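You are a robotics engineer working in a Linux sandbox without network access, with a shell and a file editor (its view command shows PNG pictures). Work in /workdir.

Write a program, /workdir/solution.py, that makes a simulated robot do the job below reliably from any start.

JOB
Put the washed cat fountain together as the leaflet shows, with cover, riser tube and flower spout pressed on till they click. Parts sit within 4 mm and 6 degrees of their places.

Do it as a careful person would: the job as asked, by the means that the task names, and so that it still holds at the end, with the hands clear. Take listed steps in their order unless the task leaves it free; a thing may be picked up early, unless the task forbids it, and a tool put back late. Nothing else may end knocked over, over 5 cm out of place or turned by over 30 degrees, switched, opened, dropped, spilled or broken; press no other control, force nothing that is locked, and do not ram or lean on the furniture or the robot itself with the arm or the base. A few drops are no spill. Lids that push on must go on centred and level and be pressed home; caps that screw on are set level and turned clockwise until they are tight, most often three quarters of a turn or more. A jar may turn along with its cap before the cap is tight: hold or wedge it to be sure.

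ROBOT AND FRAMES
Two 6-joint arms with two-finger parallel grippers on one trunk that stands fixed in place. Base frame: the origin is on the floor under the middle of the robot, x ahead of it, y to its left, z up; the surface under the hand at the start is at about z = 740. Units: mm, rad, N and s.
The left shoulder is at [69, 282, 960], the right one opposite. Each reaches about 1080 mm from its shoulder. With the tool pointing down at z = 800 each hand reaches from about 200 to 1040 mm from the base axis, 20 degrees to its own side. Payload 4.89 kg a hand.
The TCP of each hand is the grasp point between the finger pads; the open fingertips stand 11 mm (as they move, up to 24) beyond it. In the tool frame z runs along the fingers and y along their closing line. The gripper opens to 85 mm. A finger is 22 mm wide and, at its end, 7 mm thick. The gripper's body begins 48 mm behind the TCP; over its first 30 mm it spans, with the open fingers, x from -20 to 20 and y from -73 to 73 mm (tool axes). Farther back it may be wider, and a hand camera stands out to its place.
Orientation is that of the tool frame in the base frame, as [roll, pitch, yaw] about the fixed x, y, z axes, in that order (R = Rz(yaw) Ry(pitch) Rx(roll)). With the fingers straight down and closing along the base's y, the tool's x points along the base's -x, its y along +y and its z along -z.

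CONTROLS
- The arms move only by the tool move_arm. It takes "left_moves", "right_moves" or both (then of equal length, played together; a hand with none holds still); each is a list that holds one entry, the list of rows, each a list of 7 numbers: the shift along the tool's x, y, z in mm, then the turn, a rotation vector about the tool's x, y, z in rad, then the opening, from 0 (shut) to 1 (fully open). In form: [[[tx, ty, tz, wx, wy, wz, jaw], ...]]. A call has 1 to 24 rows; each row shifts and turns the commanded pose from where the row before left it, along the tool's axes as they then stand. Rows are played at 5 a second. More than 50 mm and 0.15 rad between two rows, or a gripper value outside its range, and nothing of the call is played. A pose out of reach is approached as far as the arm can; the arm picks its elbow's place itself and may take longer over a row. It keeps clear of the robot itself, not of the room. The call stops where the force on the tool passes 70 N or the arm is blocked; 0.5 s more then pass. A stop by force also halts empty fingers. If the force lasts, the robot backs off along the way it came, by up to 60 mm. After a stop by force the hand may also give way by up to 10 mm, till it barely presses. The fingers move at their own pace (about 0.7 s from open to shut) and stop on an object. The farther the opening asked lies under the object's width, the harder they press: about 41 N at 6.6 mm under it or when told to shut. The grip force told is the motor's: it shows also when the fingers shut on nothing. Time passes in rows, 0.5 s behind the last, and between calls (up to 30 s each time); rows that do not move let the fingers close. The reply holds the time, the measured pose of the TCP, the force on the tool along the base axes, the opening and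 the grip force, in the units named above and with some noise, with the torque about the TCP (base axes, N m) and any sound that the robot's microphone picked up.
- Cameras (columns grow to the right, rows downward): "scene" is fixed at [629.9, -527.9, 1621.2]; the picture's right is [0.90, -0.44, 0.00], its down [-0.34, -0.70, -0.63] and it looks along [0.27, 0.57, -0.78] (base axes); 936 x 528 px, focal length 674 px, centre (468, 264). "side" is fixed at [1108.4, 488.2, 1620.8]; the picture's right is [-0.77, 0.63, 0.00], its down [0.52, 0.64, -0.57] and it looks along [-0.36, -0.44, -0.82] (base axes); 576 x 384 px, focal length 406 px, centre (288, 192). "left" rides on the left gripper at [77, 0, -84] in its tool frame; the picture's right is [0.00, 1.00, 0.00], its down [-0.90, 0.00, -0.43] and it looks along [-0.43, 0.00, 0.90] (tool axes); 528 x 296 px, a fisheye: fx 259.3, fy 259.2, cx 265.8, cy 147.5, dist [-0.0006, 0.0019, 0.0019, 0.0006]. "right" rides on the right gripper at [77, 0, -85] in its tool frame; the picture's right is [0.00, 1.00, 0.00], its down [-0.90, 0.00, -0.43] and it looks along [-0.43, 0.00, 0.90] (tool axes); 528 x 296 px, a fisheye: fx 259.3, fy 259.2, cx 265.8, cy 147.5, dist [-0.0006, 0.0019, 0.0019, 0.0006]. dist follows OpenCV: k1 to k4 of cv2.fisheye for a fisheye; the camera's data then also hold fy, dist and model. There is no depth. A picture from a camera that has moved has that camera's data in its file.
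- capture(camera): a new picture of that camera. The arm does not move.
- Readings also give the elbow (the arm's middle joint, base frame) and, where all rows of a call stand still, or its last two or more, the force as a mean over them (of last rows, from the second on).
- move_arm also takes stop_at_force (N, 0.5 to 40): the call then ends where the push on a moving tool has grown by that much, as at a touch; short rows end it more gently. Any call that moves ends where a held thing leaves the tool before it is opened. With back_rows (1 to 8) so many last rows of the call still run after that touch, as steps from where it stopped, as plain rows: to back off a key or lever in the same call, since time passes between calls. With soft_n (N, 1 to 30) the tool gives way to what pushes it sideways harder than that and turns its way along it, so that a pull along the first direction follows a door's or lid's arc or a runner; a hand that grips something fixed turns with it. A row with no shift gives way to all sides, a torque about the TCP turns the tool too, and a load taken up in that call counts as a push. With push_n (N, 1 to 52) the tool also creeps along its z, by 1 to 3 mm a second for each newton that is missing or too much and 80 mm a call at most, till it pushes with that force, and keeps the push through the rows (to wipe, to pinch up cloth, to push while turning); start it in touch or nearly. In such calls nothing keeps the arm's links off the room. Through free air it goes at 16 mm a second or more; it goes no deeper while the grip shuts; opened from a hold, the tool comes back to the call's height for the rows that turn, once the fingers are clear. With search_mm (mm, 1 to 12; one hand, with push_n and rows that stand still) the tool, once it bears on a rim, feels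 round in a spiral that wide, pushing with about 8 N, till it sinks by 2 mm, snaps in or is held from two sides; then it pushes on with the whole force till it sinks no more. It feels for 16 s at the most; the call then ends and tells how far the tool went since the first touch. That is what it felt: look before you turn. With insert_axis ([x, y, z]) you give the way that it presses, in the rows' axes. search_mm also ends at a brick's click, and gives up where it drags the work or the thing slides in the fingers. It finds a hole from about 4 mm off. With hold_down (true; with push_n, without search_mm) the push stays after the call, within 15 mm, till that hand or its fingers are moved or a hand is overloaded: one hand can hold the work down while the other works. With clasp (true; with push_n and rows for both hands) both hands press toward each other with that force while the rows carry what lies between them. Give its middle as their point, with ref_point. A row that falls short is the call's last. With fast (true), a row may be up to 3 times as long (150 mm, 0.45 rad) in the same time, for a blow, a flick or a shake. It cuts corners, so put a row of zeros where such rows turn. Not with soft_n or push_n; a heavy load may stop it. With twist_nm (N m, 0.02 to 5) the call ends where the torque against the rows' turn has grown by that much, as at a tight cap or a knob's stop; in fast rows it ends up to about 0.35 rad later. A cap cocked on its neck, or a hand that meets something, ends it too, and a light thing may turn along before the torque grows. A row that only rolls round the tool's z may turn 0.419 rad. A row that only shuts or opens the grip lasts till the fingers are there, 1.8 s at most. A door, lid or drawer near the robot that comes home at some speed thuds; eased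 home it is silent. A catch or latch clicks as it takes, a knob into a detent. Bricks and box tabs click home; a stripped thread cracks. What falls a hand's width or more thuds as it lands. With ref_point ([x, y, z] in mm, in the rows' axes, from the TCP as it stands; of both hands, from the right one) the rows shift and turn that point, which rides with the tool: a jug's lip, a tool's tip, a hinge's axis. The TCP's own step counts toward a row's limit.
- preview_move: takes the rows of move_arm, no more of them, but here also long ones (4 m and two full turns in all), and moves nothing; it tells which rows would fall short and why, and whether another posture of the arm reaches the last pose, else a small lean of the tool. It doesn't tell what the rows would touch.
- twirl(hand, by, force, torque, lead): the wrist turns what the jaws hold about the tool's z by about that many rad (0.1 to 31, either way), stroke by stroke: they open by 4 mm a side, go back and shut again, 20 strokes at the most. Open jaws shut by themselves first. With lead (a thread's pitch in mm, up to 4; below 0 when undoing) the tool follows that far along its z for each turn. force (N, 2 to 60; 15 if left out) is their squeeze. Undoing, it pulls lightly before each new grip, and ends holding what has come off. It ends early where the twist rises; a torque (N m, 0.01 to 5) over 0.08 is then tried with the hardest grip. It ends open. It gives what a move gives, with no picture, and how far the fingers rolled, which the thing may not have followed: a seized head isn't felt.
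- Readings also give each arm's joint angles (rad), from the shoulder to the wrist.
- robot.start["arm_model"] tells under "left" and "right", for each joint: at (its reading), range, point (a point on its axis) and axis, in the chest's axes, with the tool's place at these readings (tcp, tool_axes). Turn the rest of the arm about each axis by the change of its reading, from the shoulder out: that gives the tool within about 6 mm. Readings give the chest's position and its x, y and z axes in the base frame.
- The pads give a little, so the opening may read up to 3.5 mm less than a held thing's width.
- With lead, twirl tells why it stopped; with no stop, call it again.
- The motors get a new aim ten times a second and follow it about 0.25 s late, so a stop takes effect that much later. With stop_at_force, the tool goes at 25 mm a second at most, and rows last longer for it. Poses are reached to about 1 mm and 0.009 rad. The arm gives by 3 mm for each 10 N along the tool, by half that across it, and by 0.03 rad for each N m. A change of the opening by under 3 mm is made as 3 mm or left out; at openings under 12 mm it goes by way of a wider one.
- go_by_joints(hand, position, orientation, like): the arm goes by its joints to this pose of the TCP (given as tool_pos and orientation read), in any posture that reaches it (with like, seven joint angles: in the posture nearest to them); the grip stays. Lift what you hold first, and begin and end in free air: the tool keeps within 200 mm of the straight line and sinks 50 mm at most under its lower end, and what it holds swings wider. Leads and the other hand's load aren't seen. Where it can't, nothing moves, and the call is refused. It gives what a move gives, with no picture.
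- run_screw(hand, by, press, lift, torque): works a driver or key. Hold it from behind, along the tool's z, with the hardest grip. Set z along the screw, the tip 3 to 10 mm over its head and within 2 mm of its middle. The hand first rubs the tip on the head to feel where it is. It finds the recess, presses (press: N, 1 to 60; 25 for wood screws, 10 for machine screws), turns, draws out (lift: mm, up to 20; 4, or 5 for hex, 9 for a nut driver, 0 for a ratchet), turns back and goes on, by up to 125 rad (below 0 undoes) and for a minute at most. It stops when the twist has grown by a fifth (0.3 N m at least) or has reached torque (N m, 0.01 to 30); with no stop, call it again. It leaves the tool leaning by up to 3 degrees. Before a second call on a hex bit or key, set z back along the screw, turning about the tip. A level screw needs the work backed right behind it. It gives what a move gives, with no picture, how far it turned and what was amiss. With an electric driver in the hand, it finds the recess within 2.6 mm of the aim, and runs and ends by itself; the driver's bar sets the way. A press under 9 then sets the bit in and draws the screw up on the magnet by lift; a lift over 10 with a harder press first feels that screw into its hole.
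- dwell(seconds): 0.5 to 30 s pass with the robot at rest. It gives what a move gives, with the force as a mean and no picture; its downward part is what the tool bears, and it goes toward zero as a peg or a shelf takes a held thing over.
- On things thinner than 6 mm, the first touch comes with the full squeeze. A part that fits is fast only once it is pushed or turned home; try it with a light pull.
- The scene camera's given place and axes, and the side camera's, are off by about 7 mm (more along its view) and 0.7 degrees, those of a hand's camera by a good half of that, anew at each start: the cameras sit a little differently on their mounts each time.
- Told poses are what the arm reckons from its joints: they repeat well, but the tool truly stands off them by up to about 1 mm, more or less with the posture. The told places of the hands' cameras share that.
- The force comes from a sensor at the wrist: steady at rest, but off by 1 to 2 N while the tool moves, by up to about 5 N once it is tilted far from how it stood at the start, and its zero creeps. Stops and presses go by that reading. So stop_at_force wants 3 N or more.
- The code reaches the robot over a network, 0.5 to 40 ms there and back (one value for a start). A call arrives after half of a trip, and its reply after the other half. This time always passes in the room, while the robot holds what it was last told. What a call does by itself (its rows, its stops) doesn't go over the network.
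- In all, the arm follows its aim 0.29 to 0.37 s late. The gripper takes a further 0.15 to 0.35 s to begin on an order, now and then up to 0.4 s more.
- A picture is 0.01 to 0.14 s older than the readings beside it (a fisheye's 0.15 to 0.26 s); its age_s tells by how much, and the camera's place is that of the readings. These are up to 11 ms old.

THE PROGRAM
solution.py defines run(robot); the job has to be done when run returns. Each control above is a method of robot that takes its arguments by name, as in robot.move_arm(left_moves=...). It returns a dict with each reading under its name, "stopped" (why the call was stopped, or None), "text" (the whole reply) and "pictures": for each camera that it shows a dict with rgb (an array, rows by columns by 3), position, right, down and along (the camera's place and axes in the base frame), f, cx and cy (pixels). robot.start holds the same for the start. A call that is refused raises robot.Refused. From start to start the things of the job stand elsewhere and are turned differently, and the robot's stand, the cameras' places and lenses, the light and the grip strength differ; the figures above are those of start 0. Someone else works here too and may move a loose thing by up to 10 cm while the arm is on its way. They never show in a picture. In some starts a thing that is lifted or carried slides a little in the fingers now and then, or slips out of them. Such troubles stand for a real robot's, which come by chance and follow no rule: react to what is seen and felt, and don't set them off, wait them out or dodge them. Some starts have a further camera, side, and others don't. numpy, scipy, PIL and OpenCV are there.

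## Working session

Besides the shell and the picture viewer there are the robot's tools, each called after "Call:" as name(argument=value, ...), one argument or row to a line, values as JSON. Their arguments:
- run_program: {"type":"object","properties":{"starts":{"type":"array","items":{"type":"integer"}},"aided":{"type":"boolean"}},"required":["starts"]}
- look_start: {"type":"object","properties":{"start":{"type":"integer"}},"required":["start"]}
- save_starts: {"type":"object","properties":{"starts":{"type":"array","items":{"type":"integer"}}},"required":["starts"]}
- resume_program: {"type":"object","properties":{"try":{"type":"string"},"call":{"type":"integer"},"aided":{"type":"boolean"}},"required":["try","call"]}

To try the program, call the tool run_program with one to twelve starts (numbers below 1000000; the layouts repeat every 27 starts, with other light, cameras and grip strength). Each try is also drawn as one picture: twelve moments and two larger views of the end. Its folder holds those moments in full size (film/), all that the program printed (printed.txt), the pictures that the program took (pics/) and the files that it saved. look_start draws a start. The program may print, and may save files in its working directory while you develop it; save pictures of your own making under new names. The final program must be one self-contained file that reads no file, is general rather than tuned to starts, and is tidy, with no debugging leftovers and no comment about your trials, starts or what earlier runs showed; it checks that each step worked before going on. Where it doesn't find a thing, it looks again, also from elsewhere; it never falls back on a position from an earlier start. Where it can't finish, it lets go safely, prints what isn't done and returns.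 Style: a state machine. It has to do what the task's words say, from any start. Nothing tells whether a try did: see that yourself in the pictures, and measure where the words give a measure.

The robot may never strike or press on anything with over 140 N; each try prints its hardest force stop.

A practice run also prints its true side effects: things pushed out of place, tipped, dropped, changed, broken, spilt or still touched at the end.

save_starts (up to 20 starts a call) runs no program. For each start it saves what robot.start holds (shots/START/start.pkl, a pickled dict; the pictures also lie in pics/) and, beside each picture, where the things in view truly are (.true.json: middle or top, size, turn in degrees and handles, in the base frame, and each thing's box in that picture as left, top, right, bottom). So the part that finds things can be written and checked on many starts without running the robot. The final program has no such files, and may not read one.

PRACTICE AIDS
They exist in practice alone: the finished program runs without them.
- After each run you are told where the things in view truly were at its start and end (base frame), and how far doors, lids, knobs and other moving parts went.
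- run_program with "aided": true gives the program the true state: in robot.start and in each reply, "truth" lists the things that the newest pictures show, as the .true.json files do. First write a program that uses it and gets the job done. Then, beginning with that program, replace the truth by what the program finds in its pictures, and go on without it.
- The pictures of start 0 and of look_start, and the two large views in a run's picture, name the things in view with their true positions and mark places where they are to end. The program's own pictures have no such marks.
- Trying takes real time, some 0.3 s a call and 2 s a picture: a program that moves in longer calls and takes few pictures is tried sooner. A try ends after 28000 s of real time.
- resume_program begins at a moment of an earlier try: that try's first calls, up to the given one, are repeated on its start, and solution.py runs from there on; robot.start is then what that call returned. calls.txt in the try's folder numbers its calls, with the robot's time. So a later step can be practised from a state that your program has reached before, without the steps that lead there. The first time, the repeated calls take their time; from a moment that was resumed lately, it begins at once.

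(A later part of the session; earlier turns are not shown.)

Call:
run_program(
  starts=[0,1,2,3,4,5,6,7,8,9,10,11],
  aided=true,
)

```text
start 0: the program ran to its end; ended at 9 s after 12 calls; force stops 0; side effects: none; picture: runs/009_start0/film.png
truly, at the start (base frame, mm): fountain basin middle [737.0, 46.0, 779.0], turned -94.0 degrees; fountain pump middle [695.0, 228.0, 764.0], turned 104.0 degrees; pump impeller middle [754.0, 377.0, 765.0], turned 30.0 degrees; drinking dish middle [898.0, -222.0, 767.0], turned 18.0 degrees; carbon filter ring middle [940.0, 98.0, 758.0], turned -138.0 degrees; impeller cover middle [875.0, 214.0, 762.0], turned -51.0 degrees; riser tube middle [753.0, 191.0, 758.0], turned 94.0 degrees; flower spout middle [956.0, 346.0, 763.0], turned 49.0 degrees
truly, at the end (base frame, mm): fountain basin middle [737.0, 46.0, 779.0], turned -94.0 degrees; fountain pump middle [695.0, 228.0, 764.0], turned 104.0 degrees; pump impeller middle [754.0, 377.0, 765.0], turned 30.0 degrees; drinking dish middle [898.0, -222.0, 767.0], turned 18.0 degrees; carbon filter ring middle [940.0, 98.0, 758.0], turned -138.0 degrees; impeller cover middle [875.0, 214.0, 762.0], turned -51.0 degrees; riser tube middle [753.0, 191.0, 758.0], turned 94.0 degrees; flower spout middle [956.0, 346.0, 763.0], turned 49.0 degrees; drying board middle [861.0, 51.0, 749.0], turned -85.0 degrees; cat fountain leaflet middle [1144.0, 56.0, 873.0], turned -85.0 degrees

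start 1: the program ran to its end; ended at 9 s after 12 calls; force stops 0; side effects: none; picture: runs/009_start1/film.png
truly, at the start (base frame, mm): fountain basin middle [728.0, -70.0, 779.0], turned -99.0 degrees; fountain pump middle [749.0, 158.0, 764.0], turned -80.0 degrees; pump impeller middle [790.0, 281.0, 765.0], turned -45.0 degrees; drinking dish middle [914.0, -278.0, 767.0], turned -92.0 degrees; carbon filter ring middle [979.0, -112.0, 758.0], turned -44.0 degrees; impeller cover middle [910.0, 102.0, 762.0], turned 103.0 degrees; riser tube middle [831.0, 246.0, 779.0], turned -88.0 degrees; flower spout middle [917.0, 331.0, 763.0], turned -105.0 degrees
truly, at the end (base frame, mm): fountain basin middle [728.0, -70.0, 779.0], turned -99.0 degrees; fountain pump middle [749.0, 158.0, 764.0], turned -80.0 degrees; pump impeller middle [790.0, 281.0, 765.0], turned -45.0 degrees; drinking dish middle [914.0, -278.0, 767.0], turned -92.0 degrees; carbon filter ring middle [979.0, -112.0, 758.0], turned -44.0 degrees; impeller cover middle [910.0, 102.0, 762.0], turned 103.0 degrees; riser tube middle [831.0, 246.0, 779.0], turned -88.0 degrees; flower spout middle [917.0, 331.0, 763.0], turned -105.0 degrees; drying board middle [859.0, -4.0, 749.0], turned -88.0 degrees; cat fountain leaflet middle [1136.0, 4.0, 873.0], turned -88.0 degrees

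start 2: the program ran to its end; ended at 9 s after 12 calls; force stops 0; side effects: none; picture: runs/009_start2/film.png
truly, at the start (base frame, mm): fountain basin middle [742.0, -85.0, 779.0], turned -92.0 degrees; fountain pump middle [758.0, 67.0, 764.0], turned -105.0 degrees; pump impeller middle [762.0, 270.0, 765.0], turned -77.0 degrees; drinking dish middle [884.0, -298.0, 767.0], turned 2.0 degrees; carbon filter ring middle [891.0, -120.0, 758.0], turned -139.0 degrees; impeller cover middle [984.0, 92.0, 762.0], turned -51.0 degrees; riser tube middle [845.0, 195.0, 779.0], turned -92.0 degrees; flower spout middle [1013.0, 269.0, 763.0], turned 25.0 degrees
truly, at the end (base frame, mm): fountain basin middle [742.0, -85.0, 779.0], turned -92.0 degrees; fountain pump middle [758.0, 67.0, 764.0], turned -105.0 degrees; pump impeller middle [762.0, 270.0, 765.0], turned -77.0 degrees; drinking dish middle [884.0, -298.0, 767.0], turned 2.0 degrees; carbon filter ring middle [891.0, -120.0, 758.0], turned -139.0 degrees; impeller cover middle [984.0, 92.0, 762.0], turned -51.0 degrees; riser tube middle [845.0, 195.0, 779.0], turned -92.0 degrees; flower spout middle [1013.0, 269.0, 763.0], turned 25.0 degrees; drying board middle [855.0, -56.0, 749.0], turned -92.0 degrees; cat fountain leaflet middle [1132.0, -67.0, 873.0], turned -92.0 degrees

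start 3: the program ran to its end; ended at 9 s after 12 calls; force stops 0; side effects: none; picture: runs/009_start3/film.png
truly, at the start (base frame, mm): fountain basin middle [788.0, -5.0, 779.0], turned -166.0 degrees; fountain pump middle [681.0, 186.0, 764.0], turned -103.0 degrees; pump impeller middle [685.0, 310.0, 765.0], turned 48.0 degrees; drinking dish middle [773.0, -232.0, 767.0], turned 162.0 degrees; carbon filter ring middle [884.0, 174.0, 758.0], turned -142.0 degrees; impeller cover middle [927.0, 48.0, 762.0], turned 121.0 degrees; riser tube middle [789.0, 192.0, 758.0], turned 32.0 degrees; flower spout middle [831.0, 330.0, 763.0], turned -150.0 degrees; tea towel middle [344.0, 757.0, 882.0], its own corners [[171.0, 861.0, 880.0], [173.0, 857.0, 882.0], [180.0, 859.0, 883.0], [185.0, 859.0, 886.0]], 27% lying open
truly, at the end (base frame, mm): fountain basin middle [788.0, -5.0, 779.0], turned -166.0 degrees; fountain pump middle [681.0, 186.0, 764.0], turned -103.0 degrees; pump impeller middle [685.0, 310.0, 765.0], turned 48.0 degrees; drinking dish middle [773.0, -232.0, 767.0], turned 162.0 degrees; carbon filter ring middle [884.0, 174.0, 758.0], turned -142.0 degrees; impeller cover middle [927.0, 48.0, 762.0], turned 121.0 degrees; riser tube middle [789.0, 192.0, 758.0], turned 32.0 degrees; flower spout middle [831.0, 330.0, 763.0], turned -150.0 degrees; drying board middle [829.0, -16.0, 749.0], turned -86.0 degrees; cat fountain leaflet middle [1113.0, 15.0, 873.0], turned -87.0 degrees

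start 4: the program ran to its end; ended at 8 s after 12 calls; force stops 0; side effects: none; picture: runs/009_start4/film.png
truly, at the start (base frame, mm): fountain basin middle [715.0, -143.0, 779.0], turned -14.0 degrees; fountain pump middle [786.0, 43.0, 764.0], turned 105.0 degrees; pump impeller middle [823.0, 170.0, 765.0], turned 19.0 degrees; drinking dish middle [848.0, -388.0, 767.0], turned 178.0 degrees; carbon filter ring middle [911.0, -127.0, 758.0], turned -25.0 degrees; impeller cover middle [936.0, 23.0, 762.0], turned 108.0 degrees; riser tube middle [879.0, 118.0, 758.0], turned -75.0 degrees; flower spout middle [987.0, 148.0, 763.0], turned -128.0 degrees; drying board middle [832.0, -109.0, 749.0], turned -96.0 degrees
truly, at the end (base frame, mm): fountain basin middle [715.0, -143.0, 779.0], turned -14.0 degrees; fountain pump middle [786.0, 43.0, 764.0], turned 105.0 degrees; pump impeller middle [823.0, 170.0, 765.0], turned 19.0 degrees; drinking dish middle [848.0, -388.0, 767.0], turned 178.0 degrees; carbon filter ring middle [911.0, -127.0, 758.0], turned -25.0 degrees; impeller cover middle [936.0, 23.0, 762.0], turned 108.0 degrees; riser tube middle [879.0, 118.0, 758.0], turned -75.0 degrees; flower spout middle [987.0, 148.0, 763.0], turned -128.0 degrees; drying board middle [832.0, -109.0, 749.0], turned -96.0 degrees; cat fountain leaflet middle [1116.0, -113.0, 873.0], turned -96.0 degrees

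start 5: the program ran to its end; ended at 9 s after 12 calls; force stops 0; side effects: none; picture: runs/009_start5/film.png
truly, at the start (base frame, mm): fountain basin middle [765.0, -59.0, 779.0], turned -1.0 degrees; fountain pump middle [732.0, 80.0, 764.0], turned 63.0 degrees; pump impeller middle [773.0, 312.0, 765.0], turned -148.0 degrees; drinking dish middle [865.0, -293.0, 767.0], turned 32.0 degrees; carbon filter ring middle [911.0, 121.0, 758.0], turned -39.0 degrees; impeller cover middle [923.0, -4.0, 762.0], turned -124.0 degrees; riser tube middle [771.0, 174.0, 758.0], turned 129.0 degrees; flower spout middle [909.0, 296.0, 763.0], turned -143.0 degrees
truly, at the end (base frame, mm): fountain basin middle [765.0, -59.0, 779.0], turned -1.0 degrees; fountain pump middle [732.0, 80.0, 764.0], turned 63.0 degrees; pump impeller middle [773.0, 312.0, 765.0], turned -148.0 degrees; drinking dish middle [865.0, -293.0, 767.0], turned 32.0 degrees; carbon filter ring middle [911.0, 121.0, 758.0], turned -39.0 degrees; impeller cover middle [923.0, -4.0, 762.0], turned -124.0 degrees; riser tube middle [771.0, 174.0, 758.0], turned 129.0 degrees; flower spout middle [909.0, 296.0, 763.0], turned -143.0 degrees; drying board middle [864.0, -26.0, 749.0], turned -89.0 degrees; cat fountain leaflet middle [1142.0, -20.0, 873.0], turned -89.0 degrees

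start 6: the program ran to its end; ended at 9 s after 12 calls; force stops 0; side effects: none; picture: runs/009_start6/film.png
truly, at the start (base frame, mm): fountain basin middle [746.0, 29.0, 779.0], turned -15.0 degrees; fountain pump middle [732.0, 217.0, 764.0], turned 132.0 degrees; pump impeller middle [649.0, 247.0, 748.0], turned 131.0 degrees; drinking dish middle [897.0, -229.0, 767.0], turned 18.0 degrees; carbon filter ring middle [913.0, 177.0, 758.0], turned 97.0 degrees; impeller cover middle [971.0, -12.0, 762.0], turned 14.0 degrees; riser tube middle [831.0, 295.0, 758.0], turned -60.0 degrees; flower spout middle [895.0, 339.0, 763.0], turned 126.0 degrees
truly, at the end (base frame, mm): fountain basin middle [746.0, 29.0, 779.0], turned -15.0 degrees; fountain pump middle [732.0, 217.0, 764.0], turned 132.0 degrees; pump impeller middle [649.0, 247.0, 748.0], turned 131.0 degrees; drinking dish middle [897.0, -229.0, 767.0], turned 18.0 degrees; carbon filter ring middle [913.0, 177.0, 758.0], turned 97.0 degrees; impeller cover middle [971.0, -12.0, 762.0], turned 14.0 degrees; riser tube middle [831.0, 295.0, 758.0], turned -60.0 degrees; flower spout middle [895.0, 339.0, 763.0], turned 126.0 degrees; drying board middle [871.0, 32.0, 749.0], turned -85.0 degrees; cat fountain leaflet middle [1147.0, 57.0, 873.0], turned -85.0 degrees

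start 7: the program ran to its end; ended at 9 s after 12 calls; force stops 0; side effects: none; picture: runs/009_start7/film.png
truly, at the start (base frame, mm): fountain basin middle [803.0, -10.0, 779.0], turned -88.0 degrees; fountain pump middle [777.0, 167.0, 764.0], turned -86.0 degrees; pump impeller middle [805.0, 301.0, 765.0], turned 33.0 degrees; drinking dish middle [774.0, -231.0, 767.0], turned -111.0 degrees; carbon filter ring middle [940.0, 109.0, 758.0], turned 123.0 degrees; impeller cover middle [842.0, 156.0, 762.0], turned -88.0 degrees; riser tube middle [780.0, 111.0, 758.0], turned -57.0 degrees; flower spout middle [912.0, 355.0, 753.0], turned 114.0 degrees; drying board middle [868.0, -8.0, 749.0], turned -88.0 degrees
truly, at the end (base frame, mm): fountain basin middle [803.0, -10.0, 779.0], turned -88.0 degrees; fountain pump middle [777.0, 167.0, 764.0], turned -86.0 degrees; pump impeller middle [805.0, 301.0, 765.0], turned 33.0 degrees; drinking dish middle [774.0, -231.0, 767.0], turned -111.0 degrees; carbon filter ring middle [940.0, 109.0, 758.0], turned 123.0 degrees; impeller cover middle [842.0, 156.0, 762.0], turned -88.0 degrees; riser tube middle [780.0, 111.0, 758.0], turned -57.0 degrees; flower spout middle [912.0, 355.0, 753.0], turned 114.0 degrees; drying board middle [868.0, -8.0, 749.0], turned -88.0 degrees; cat fountain leaflet middle [1146.0, 4.0, 873.0], turned -88.0 degrees

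start 8: the program ran to its end; ended at 8 s after 12 calls; force stops 0; side effects: none; picture: runs/009_start8/film.png
truly, at the start (base frame, mm): fountain basin middle [746.0, 4.0, 779.0], turned 85.0 degrees; fountain pump middle [687.0, 159.0, 764.0], turned 47.0 degrees; pump impeller middle [764.0, 271.0, 765.0], turned -24.0 degrees; drinking dish middle [834.0, -250.0, 767.0], turned -75.0 degrees; carbon filter ring middle [891.0, 53.0, 758.0], turned -14.0 degrees; impeller cover middle [816.0, 170.0, 762.0], turned -89.0 degrees; riser tube middle [745.0, 143.0, 758.0], turned 122.0 degrees; flower spout middle [835.0, 338.0, 763.0], turned 78.0 degrees
truly, at the end (base frame, mm): fountain basin middle [746.0, 4.0, 779.0], turned 85.0 degrees; fountain pump middle [687.0, 159.0, 764.0], turned 47.0 degrees; pump impeller middle [764.0, 271.0, 765.0], turned -24.0 degrees; drinking dish middle [834.0, -250.0, 767.0], turned -75.0 degrees; carbon filter ring middle [891.0, 53.0, 758.0], turned -14.0 degrees; impeller cover middle [816.0, 170.0, 762.0], turned -89.0 degrees; riser tube middle [745.0, 143.0, 758.0], turned 122.0 degrees; flower spout middle [835.0, 338.0, 763.0], turned 78.0 degrees; drying board middle [839.0, 5.0, 749.0], turned -89.0 degrees; cat fountain leaflet middle [1117.0, 11.0, 873.0], turned -89.0 degrees

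start 9: the program ran to its end; ended at 9 s after 12 calls; force stops 0; side effects: none; picture: runs/009_start9/film.png
truly, at the start (base frame, mm): fountain basin middle [878.0, 45.0, 779.0], turned 83.0 degrees; fountain pump middle [762.0, 225.0, 764.0], turned -25.0 degrees; pump impeller middle [743.0, 298.0, 765.0], turned -66.0 degrees; drinking dish middle [833.0, -171.0, 767.0], turned -93.0 degrees; carbon filter ring middle [926.0, 207.0, 758.0], turned -80.0 degrees; impeller cover middle [1022.0, 177.0, 762.0], turned 104.0 degrees; riser tube middle [874.0, 311.0, 779.0], turned -87.0 degrees; flower spout middle [948.0, 306.0, 763.0], turned 11.0 degrees
truly, at the end (base frame, mm): fountain basin middle [878.0, 45.0, 779.0], turned 83.0 degrees; fountain pump middle [762.0, 225.0, 764.0], turned -25.0 degrees; pump impeller middle [743.0, 298.0, 765.0], turned -66.0 degrees; drinking dish middle [833.0, -171.0, 767.0], turned -93.0 degrees; carbon filter ring middle [926.0, 207.0, 758.0], turned -80.0 degrees; impeller cover middle [1022.0, 177.0, 762.0], turned 104.0 degrees; riser tube middle [874.0, 311.0, 779.0], turned -87.0 degrees; flower spout middle [948.0, 306.0, 763.0], turned 11.0 degrees; drying board middle [907.0, 62.0, 749.0], turned -87.0 degrees; cat fountain leaflet middle [1184.0, 77.0, 873.0], turned -87.0 degrees

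start 10: the program ran to its end; ended at 9 s after 12 calls; force stops 0; side effects: none; picture: runs/009_start10/film.png
truly, at the start (base frame, mm): fountain basin middle [721.0, 18.0, 779.0], turned -102.0 degrees; fountain pump middle [708.0, 147.0, 764.0], turned 170.0 degrees; pump impeller middle [724.0, 196.0, 765.0], turned 22.0 degrees; drinking dish middle [801.0, -302.0, 767.0], turned 165.0 degrees; carbon filter ring middle [905.0, -149.0, 758.0], turned 175.0 degrees; impeller cover middle [993.0, 31.0, 762.0], turned -90.0 degrees; riser tube middle [847.0, 211.0, 758.0], turned -147.0 degrees; flower spout middle [956.0, 255.0, 763.0], turned 37.0 degrees; drying board middle [842.0, -61.0, 749.0], turned -96.0 degrees
truly, at the end (base frame, mm): fountain basin middle [721.0, 18.0, 779.0], turned -102.0 degrees; fountain pump middle [708.0, 147.0, 764.0], turned 170.0 degrees; pump impeller middle [724.0, 196.0, 765.0], turned 22.0 degrees; drinking dish middle [801.0, -302.0, 767.0], turned 165.0 degrees; carbon filter ring middle [905.0, -149.0, 758.0], turned 175.0 degrees; impeller cover middle [993.0, 31.0, 762.0], turned -90.0 degrees; riser tube middle [847.0, 211.0, 758.0], turned -147.0 degrees; flower spout middle [956.0, 255.0, 763.0], turned 37.0 degrees; drying board middle [842.0, -61.0, 749.0], turned -96.0 degrees; cat fountain leaflet middle [1116.0, -185.0, 873.0], turned -95.0 degrees

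start 11: the program ran to its end; ended at 9 s after 12 calls; force stops 0; side effects: none; picture: runs/009_start11/film.png
truly, at the start (base frame, mm): fountain basin middle [784.0, 18.0, 779.0], turned -86.0 degrees; fountain pump middle [704.0, 200.0, 764.0], turned 169.0 degrees; pump impeller middle [642.0, 288.0, 755.0], turned -167.0 degrees; drinking dish middle [755.0, -208.0, 767.0], turned 52.0 degrees; carbon filter ring middle [916.0, 145.0, 758.0], turned 131.0 degrees; impeller cover middle [911.0, -61.0, 762.0], turned -69.0 degrees; riser tube middle [800.0, 196.0, 758.0], turned -11.0 degrees; flower spout middle [936.0, 269.0, 763.0], turned -27.0 degrees
truly, at the end (base frame, mm): fountain basin middle [784.0, 18.0, 779.0], turned -86.0 degrees; fountain pump middle [704.0, 200.0, 764.0], turned 169.0 degrees; pump impeller middle [642.0, 288.0, 755.0], turned -167.0 degrees; drinking dish middle [755.0, -208.0, 767.0], turned 52.0 degrees; carbon filter ring middle [916.0, 145.0, 758.0], turned 131.0 degrees; impeller cover middle [911.0, -61.0, 762.0], turned -69.0 degrees; riser tube middle [800.0, 196.0, 758.0], turned -11.0 degrees; flower spout middle [936.0, 269.0, 763.0], turned -27.0 degrees; drying board middle [849.0, 22.0, 749.0], turned -86.0 degrees; cat fountain leaflet middle [1126.0, 40.0, 873.0], turned -86.0 degrees
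```

```bash
cd /workdir; ls; ls dev; wc -l dev/*.py
```

```text
dev
pics
runs
shots
solution.py
start0
v
base0.py
crop.py
lib.py
mont.py
p1_geometry.py
p2_shapes.py
p3_vision.py
p4_arm.py
t_dims.py
t_geo.py
t_geo2.py
t_hand.py
t_kin.py
   32 dev/base0.py
   11 dev/crop.py
   21 dev/lib.py
   11 dev/mont.py
  201 dev/p1_geometry.py
   32 dev/p2_shapes.py
  201 dev/p3_vision.py
   86 dev/p4_arm.py
   40 dev/t_dims.py
   33 dev/t_geo.py
   14 dev/t_geo2.py
   33 dev/t_hand.py
    9 dev/t_kin.py
  724 total
```

```bash
cd /workdir/dev; cat p1_geometry.py p2_shapes.py
```

```text
import math
from dataclasses import dataclass, field

import cv2
import numpy as np
from scipy.spatial.transform import Rotation

X, Y, Z = np.eye(3)
TABLE_Z = 740.0


# --------------------------------------------------------------------------
# Frames (lengths in mm, angles in degrees unless named otherwise)
# --------------------------------------------------------------------------

def turn(axis, degrees):
    """Rotation matrix about a unit axis; an array of angles gives a stack of them."""
    return Rotation.from_rotvec(np.multiply.outer(np.radians(degrees), axis)).as_matrix()


def wrap(degrees, period=360.0):
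    return (degrees + period / 2) % period - period / 2


def unit(v):
    return v / np.maximum(np.linalg.norm(v, axis=-1, keepdims=True), 1e-9)


def bearing(v):
    return np.degrees(np.arctan2(v[..., 1], v[..., 0]))


def attitude(yaw, pitch):
    """Tool axes with a level closing line. Pitch 0 points straight down; a positive
    pitch swings the fingers toward the yaw direction, away from the hand's camera."""
    return turn(Z, yaw) @ turn(Y, -np.asarray(pitch, float)) @ np.diag([-1.0, 1.0, -1.0])


class Pose:
    """A rigid placement."""

    def __init__(self, p=(0, 0, 0), R=np.eye(3)):
        self.p, self.R = np.array(p, float), np.array(R, float)

    def __matmul__(self, other):
        return Pose(self.apply(other.p), self.R @ other.R)

    def inverse(self):
        return Pose(-self.p @ self.R, self.R.T)

    def apply(self, points):
        return np.asarray(points) @ self.R.T + self.p

    def local(self, points):
        return (np.asarray(points) - self.p) @ self.R

    def shifted(self, by):
        return Pose(self.p + by, self.R)

    @property
    def axis(self):
        return self.R[:, 2]

    @property
    def tilt(self):
        return math.degrees(math.acos(np.clip(self.R[2, 2], -1, 1)))

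    @property
    def yaw(self):
        return float(bearing(self.R[:, 0]))


# --------------------------------------------------------------------------
# Shapes: used to find things in pictures and to keep the arms clear of them
# --------------------------------------------------------------------------

class Section:
    """Flat polygons with their signed distance held in a raster."""

    def __init__(self, polygons, cell=0.25, margin=80.0):
        self.polygons = [np.array(p, float) for p in polygons]
        corners = np.vstack(self.polygons)
        self.cell, self.low, self.high = cell, corners.min(0) - margin, corners.max(0) + margin
        inside = np.zeros(((self.high - self.low) / cell + 2).astype(int)[::-1], np.uint8)
        for polygon in self.polygons:
            cv2.fillPoly(inside, [np.rint((polygon - self.low) / cell).astype(np.int32)], 1)
        self.raster = cell * (cv2.distanceTransform(1 - inside, cv2.DIST_L2, 5)
                              - cv2.distanceTransform(inside, cv2.DIST_L2, 5) + inside)

    def distance(self, u, v):
        cu, cv = np.clip(u, self.low[0], self.high[0]), np.clip(v, self.low[1], self.high[1])
        d = self.raster[((cv - self.low[1]) / self.cell + 0.5).astype(int),
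                        ((cu - self.low[0]) / self.cell + 0.5).astype(int)]
        return np.where(d > 0, np.sqrt(d * d + (u - cu) ** 2 + (v - cv) ** 2), d)


def along_line(a, b, spacing):
    """Evenly spaced points inside a segment, each with the segment's direction."""
    a, b = np.asarray(a, float), np.asarray(b, float)
    n = max(1, round(np.linalg.norm(b - a) / spacing))
    return a + np.outer((np.arange(n) + 0.5) / n, b - a), np.tile(unit(b - a), (n, 1))


class Lathe:
    """A solid turned about z from a closed (radius, height) profile."""

    def __init__(self, colour, profile):
        self.colour, self.profile = colour, np.array(profile, float)
        self.section = Section([self.profile, self.profile * (-1, 1)])
        r, z = self.profile.T
        self.hull = np.vstack([np.c_[r * math.cos(a), r * math.sin(a), z]
                               for a in np.radians(range(0, 360, 15))])

    def distance(self, points):
        return self.section.distance(np.hypot(points[..., 0], points[..., 1]), points[..., 2])

    def edges(self, eye, spacing):
        """Rims, and the flanks' contour lines as seen from the eye."""
        for (r, z), (r2, z2) in zip(self.profile, np.roll(self.profile, -1, 0)):
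            if r > 0:
                a = np.linspace(0, 2 * math.pi, max(12, round(2 * math.pi * r / spacing)), endpoint=False)
                yield (np.c_[r * np.cos(a), r * np.sin(a), np.full_like(a, z)],
                       np.c_[-np.sin(a), np.cos(a), 0 * a])
            if r > 0 and z2 - z > 2:
                cosine = (r + (eye[2] - z) * (r2 - r) / (z2 - z)) / max(math.hypot(*eye[:2]), 1e-6)
                for side in (-1, 1) if abs(cosine) < 1 else ():
                    a = math.atan2(eye[1], eye[0]) + side * math.acos(cosine)
                    out = np.array([math.cos(a), math.sin(a), 0])
                    yield along_line(r * out + z * Z, r2 * out + z2 * Z, spacing)


class Prism:
    """Flat polygons drawn out along z."""

    def __init__(self, colour, polygons, bottom, top, cell=0.25):
        self.colour, self.bottom, self.top = colour, bottom, top
        self.section = Section(polygons, cell)
        flat = np.vstack(self.section.polygons)
        self.hull = np.vstack([np.c_[flat, np.full(len(flat), z)] for z in (bottom, top)])

    def distance(self, points):
        d = self.section.distance(points[..., 0], points[..., 1])
        h = np.maximum(self.bottom - points[..., 2], points[..., 2] - self.top)
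        return np.where((d > 0) & (h > 0), np.hypot(d, h), np.maximum(d, h))

    def edges(self, eye, spacing):
        """Both outlines, and the upright edges that are sharp or form a contour."""
        for polygon in self.section.polygons:
            sides = np.roll(polygon, -1, 0) - polygon
            ends = np.cumsum(np.linalg.norm(sides, axis=1))
            at = np.arange(spacing / 2, ends[-1], spacing)
            k, ways = np.searchsorted(ends, at), unit(sides)
            flat = polygon[k] + sides[k] - (ends[k] - at)[:, None] * ways[k]
            for z in (self.bottom, self.top):
                yield np.c_[flat, np.full(len(k), z)], np.c_[ways[k], np.zeros(len(k))]
            facing = np.sum((eye[:2] - polygon) * ways[:, ::-1] * (1, -1), 1) > 0
            sharp = np.sum(ways * np.roll(ways, 1, 0), 1) < 0.6
            for corner in polygon[sharp | (facing != np.roll(facing, 1))]:
                yield along_line((*corner, self.bottom), (*corner, self.top), spacing)


class Shape:
    """A thing made of solids, with its origin under its middle and z up."""

    def __init__(self, *solids):
        self.solids = solids
        self.hull = np.vstack([s.hull for s in solids])
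        self.middle = (self.hull.min(0) + self.hull.max(0)) / 2
        self.radius = np.linalg.norm(self.hull - self.middle, axis=1).max()
        self.height = self.hull[:, 2].max()

    def distance(self, points):
        return np.min([s.distance(points) for s in self.solids], 0)

    def first_hit(self, eye, through, step=0.8):
        """For rays from the eye: how far past each point the shape is first met, and which solid."""
        way = unit(through - eye)
        nearest = np.sum((self.middle - through) * way, 1)
        travel = nearest - self.radius
        solid = np.full(len(through), -1)
        live = np.arange(len(through))
        while len(live):
            d = np.array([s.distance(through[live] + travel[live, None] * way[live]) for s in self.solids])
            hit = d.min(0) < -0.1
            solid[live[hit]] = d.argmin(0)[hit]
            travel[live[~hit]] += np.maximum(d.min(0)[~hit], step)
            live = live[~hit & (travel[live] < nearest[live] + self.radius)]
        return np.where(solid >= 0, travel, np.inf), solid


def rectangle(length, width, corner=0.0, centre=(0, 0)):
    """An anticlockwise rectangle with rounded corners."""
    angles = np.radians(np.linspace(0, 90, 6) if corner else [45])
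    return np.array([(centre[0] + sx * (length / 2 - corner) + corner * math.cos(a + k * math.pi / 2),
                      centre[1] + sy * (width / 2 - corner) + corner * math.sin(a + k * math.pi / 2))
                     for k, (sx, sy) in enumerate(((1, 1), (-1, 1), (-1, -1), (1, -1))) for a in angles])


def repeated(points, times):
    """Flat points repeated evenly round the origin."""
    return np.vstack([np.array(points) @ turn(Z, 360 * k / times)[:2, :2].T for k in range(times)])


def petal(centre, radius, spread):
    a = np.radians(np.linspace(-spread, spread, 14, endpoint=False))
    return np.c_[centre + radius * np.cos(a), radius * np.sin(a)]


BASIN = Shape(
    Lathe("blue", [(0, 0), (79, 0), (85.8, 57.3), (82.4, 58), (74.5, 6), (0, 6)]),
    Prism("blue", [rectangle(2.8, 20, centre=(x, 0)) for x in (-24.8, 24.8)]
          + [rectangle(28, 2.8, centre=(0, y)) for y in (-20.8, 20.8)], 6, 12.8))
PUMP = Shape(
    Prism("dark", [rectangle(43.8, 35.8, 4)], 0, 26),
    Lathe("dark", [(7.8, 26), (11, 26), (11, 29), (7.8, 29)]),
    Lathe("black", [(0, 26), (7.8, 26), (7.8, 28.9), (0, 28.9)]))
IMPELLER = Shape(
    Lathe("dark", [(0, 0.5), (6.8, 0.5), (6.8, 20.3), (0, 20.3)]),
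    Prism("orange", [repeated([(10.4, -1.5), (10.4, 1.5), (3.2, 1.5), (1.5, 3.2)], 4)], 21.5, 29))
COVER = Shape(
    Lathe("green", [(11.5, 0.3), (15.8, 0.3), (15.8, 14.2), (14.6, 15.4), (4.7, 15.4), (4.7, 25), (0, 25),
                    (0, 12), (11.5, 12)]))
TUBE = Shape(
    Lathe("white", [(5.3, 0.3), (8, 0.3), (8, 50.6), (4.75, 50.8), (4.75, 58.5), (0, 58.5), (0, 11), (5.3, 11)]))
DISH = Shape(
    Lathe("white", [(8.7, 0), (77, 0), (79, 8), (85.5, 8), (85.4, 10.6), (75.3, 10.6), (73.5, 3), (15, 3),
                    (15, 35), (8.7, 35)]))
RING = Shape(
    Lathe("dark", [(16.2, 0.6), (28.6, 0.9), (28.6, 15.2), (16.3, 16)]))
FLOWER = Shape(
    Lathe("pink", [(5.3, 0), (12, 0), (12, 11.4), (0, 11.4), (0, 10), (5.3, 10)]),
    Prism("pink", [repeated(petal(16.5, 9.5, 90), 6)], 11.4, 15.4),
    Lathe("yellow", [(0, 15.4), (9.4, 15.4), (9.4, 23.6), (7.5, 26.4), (0, 26.4)]))
```

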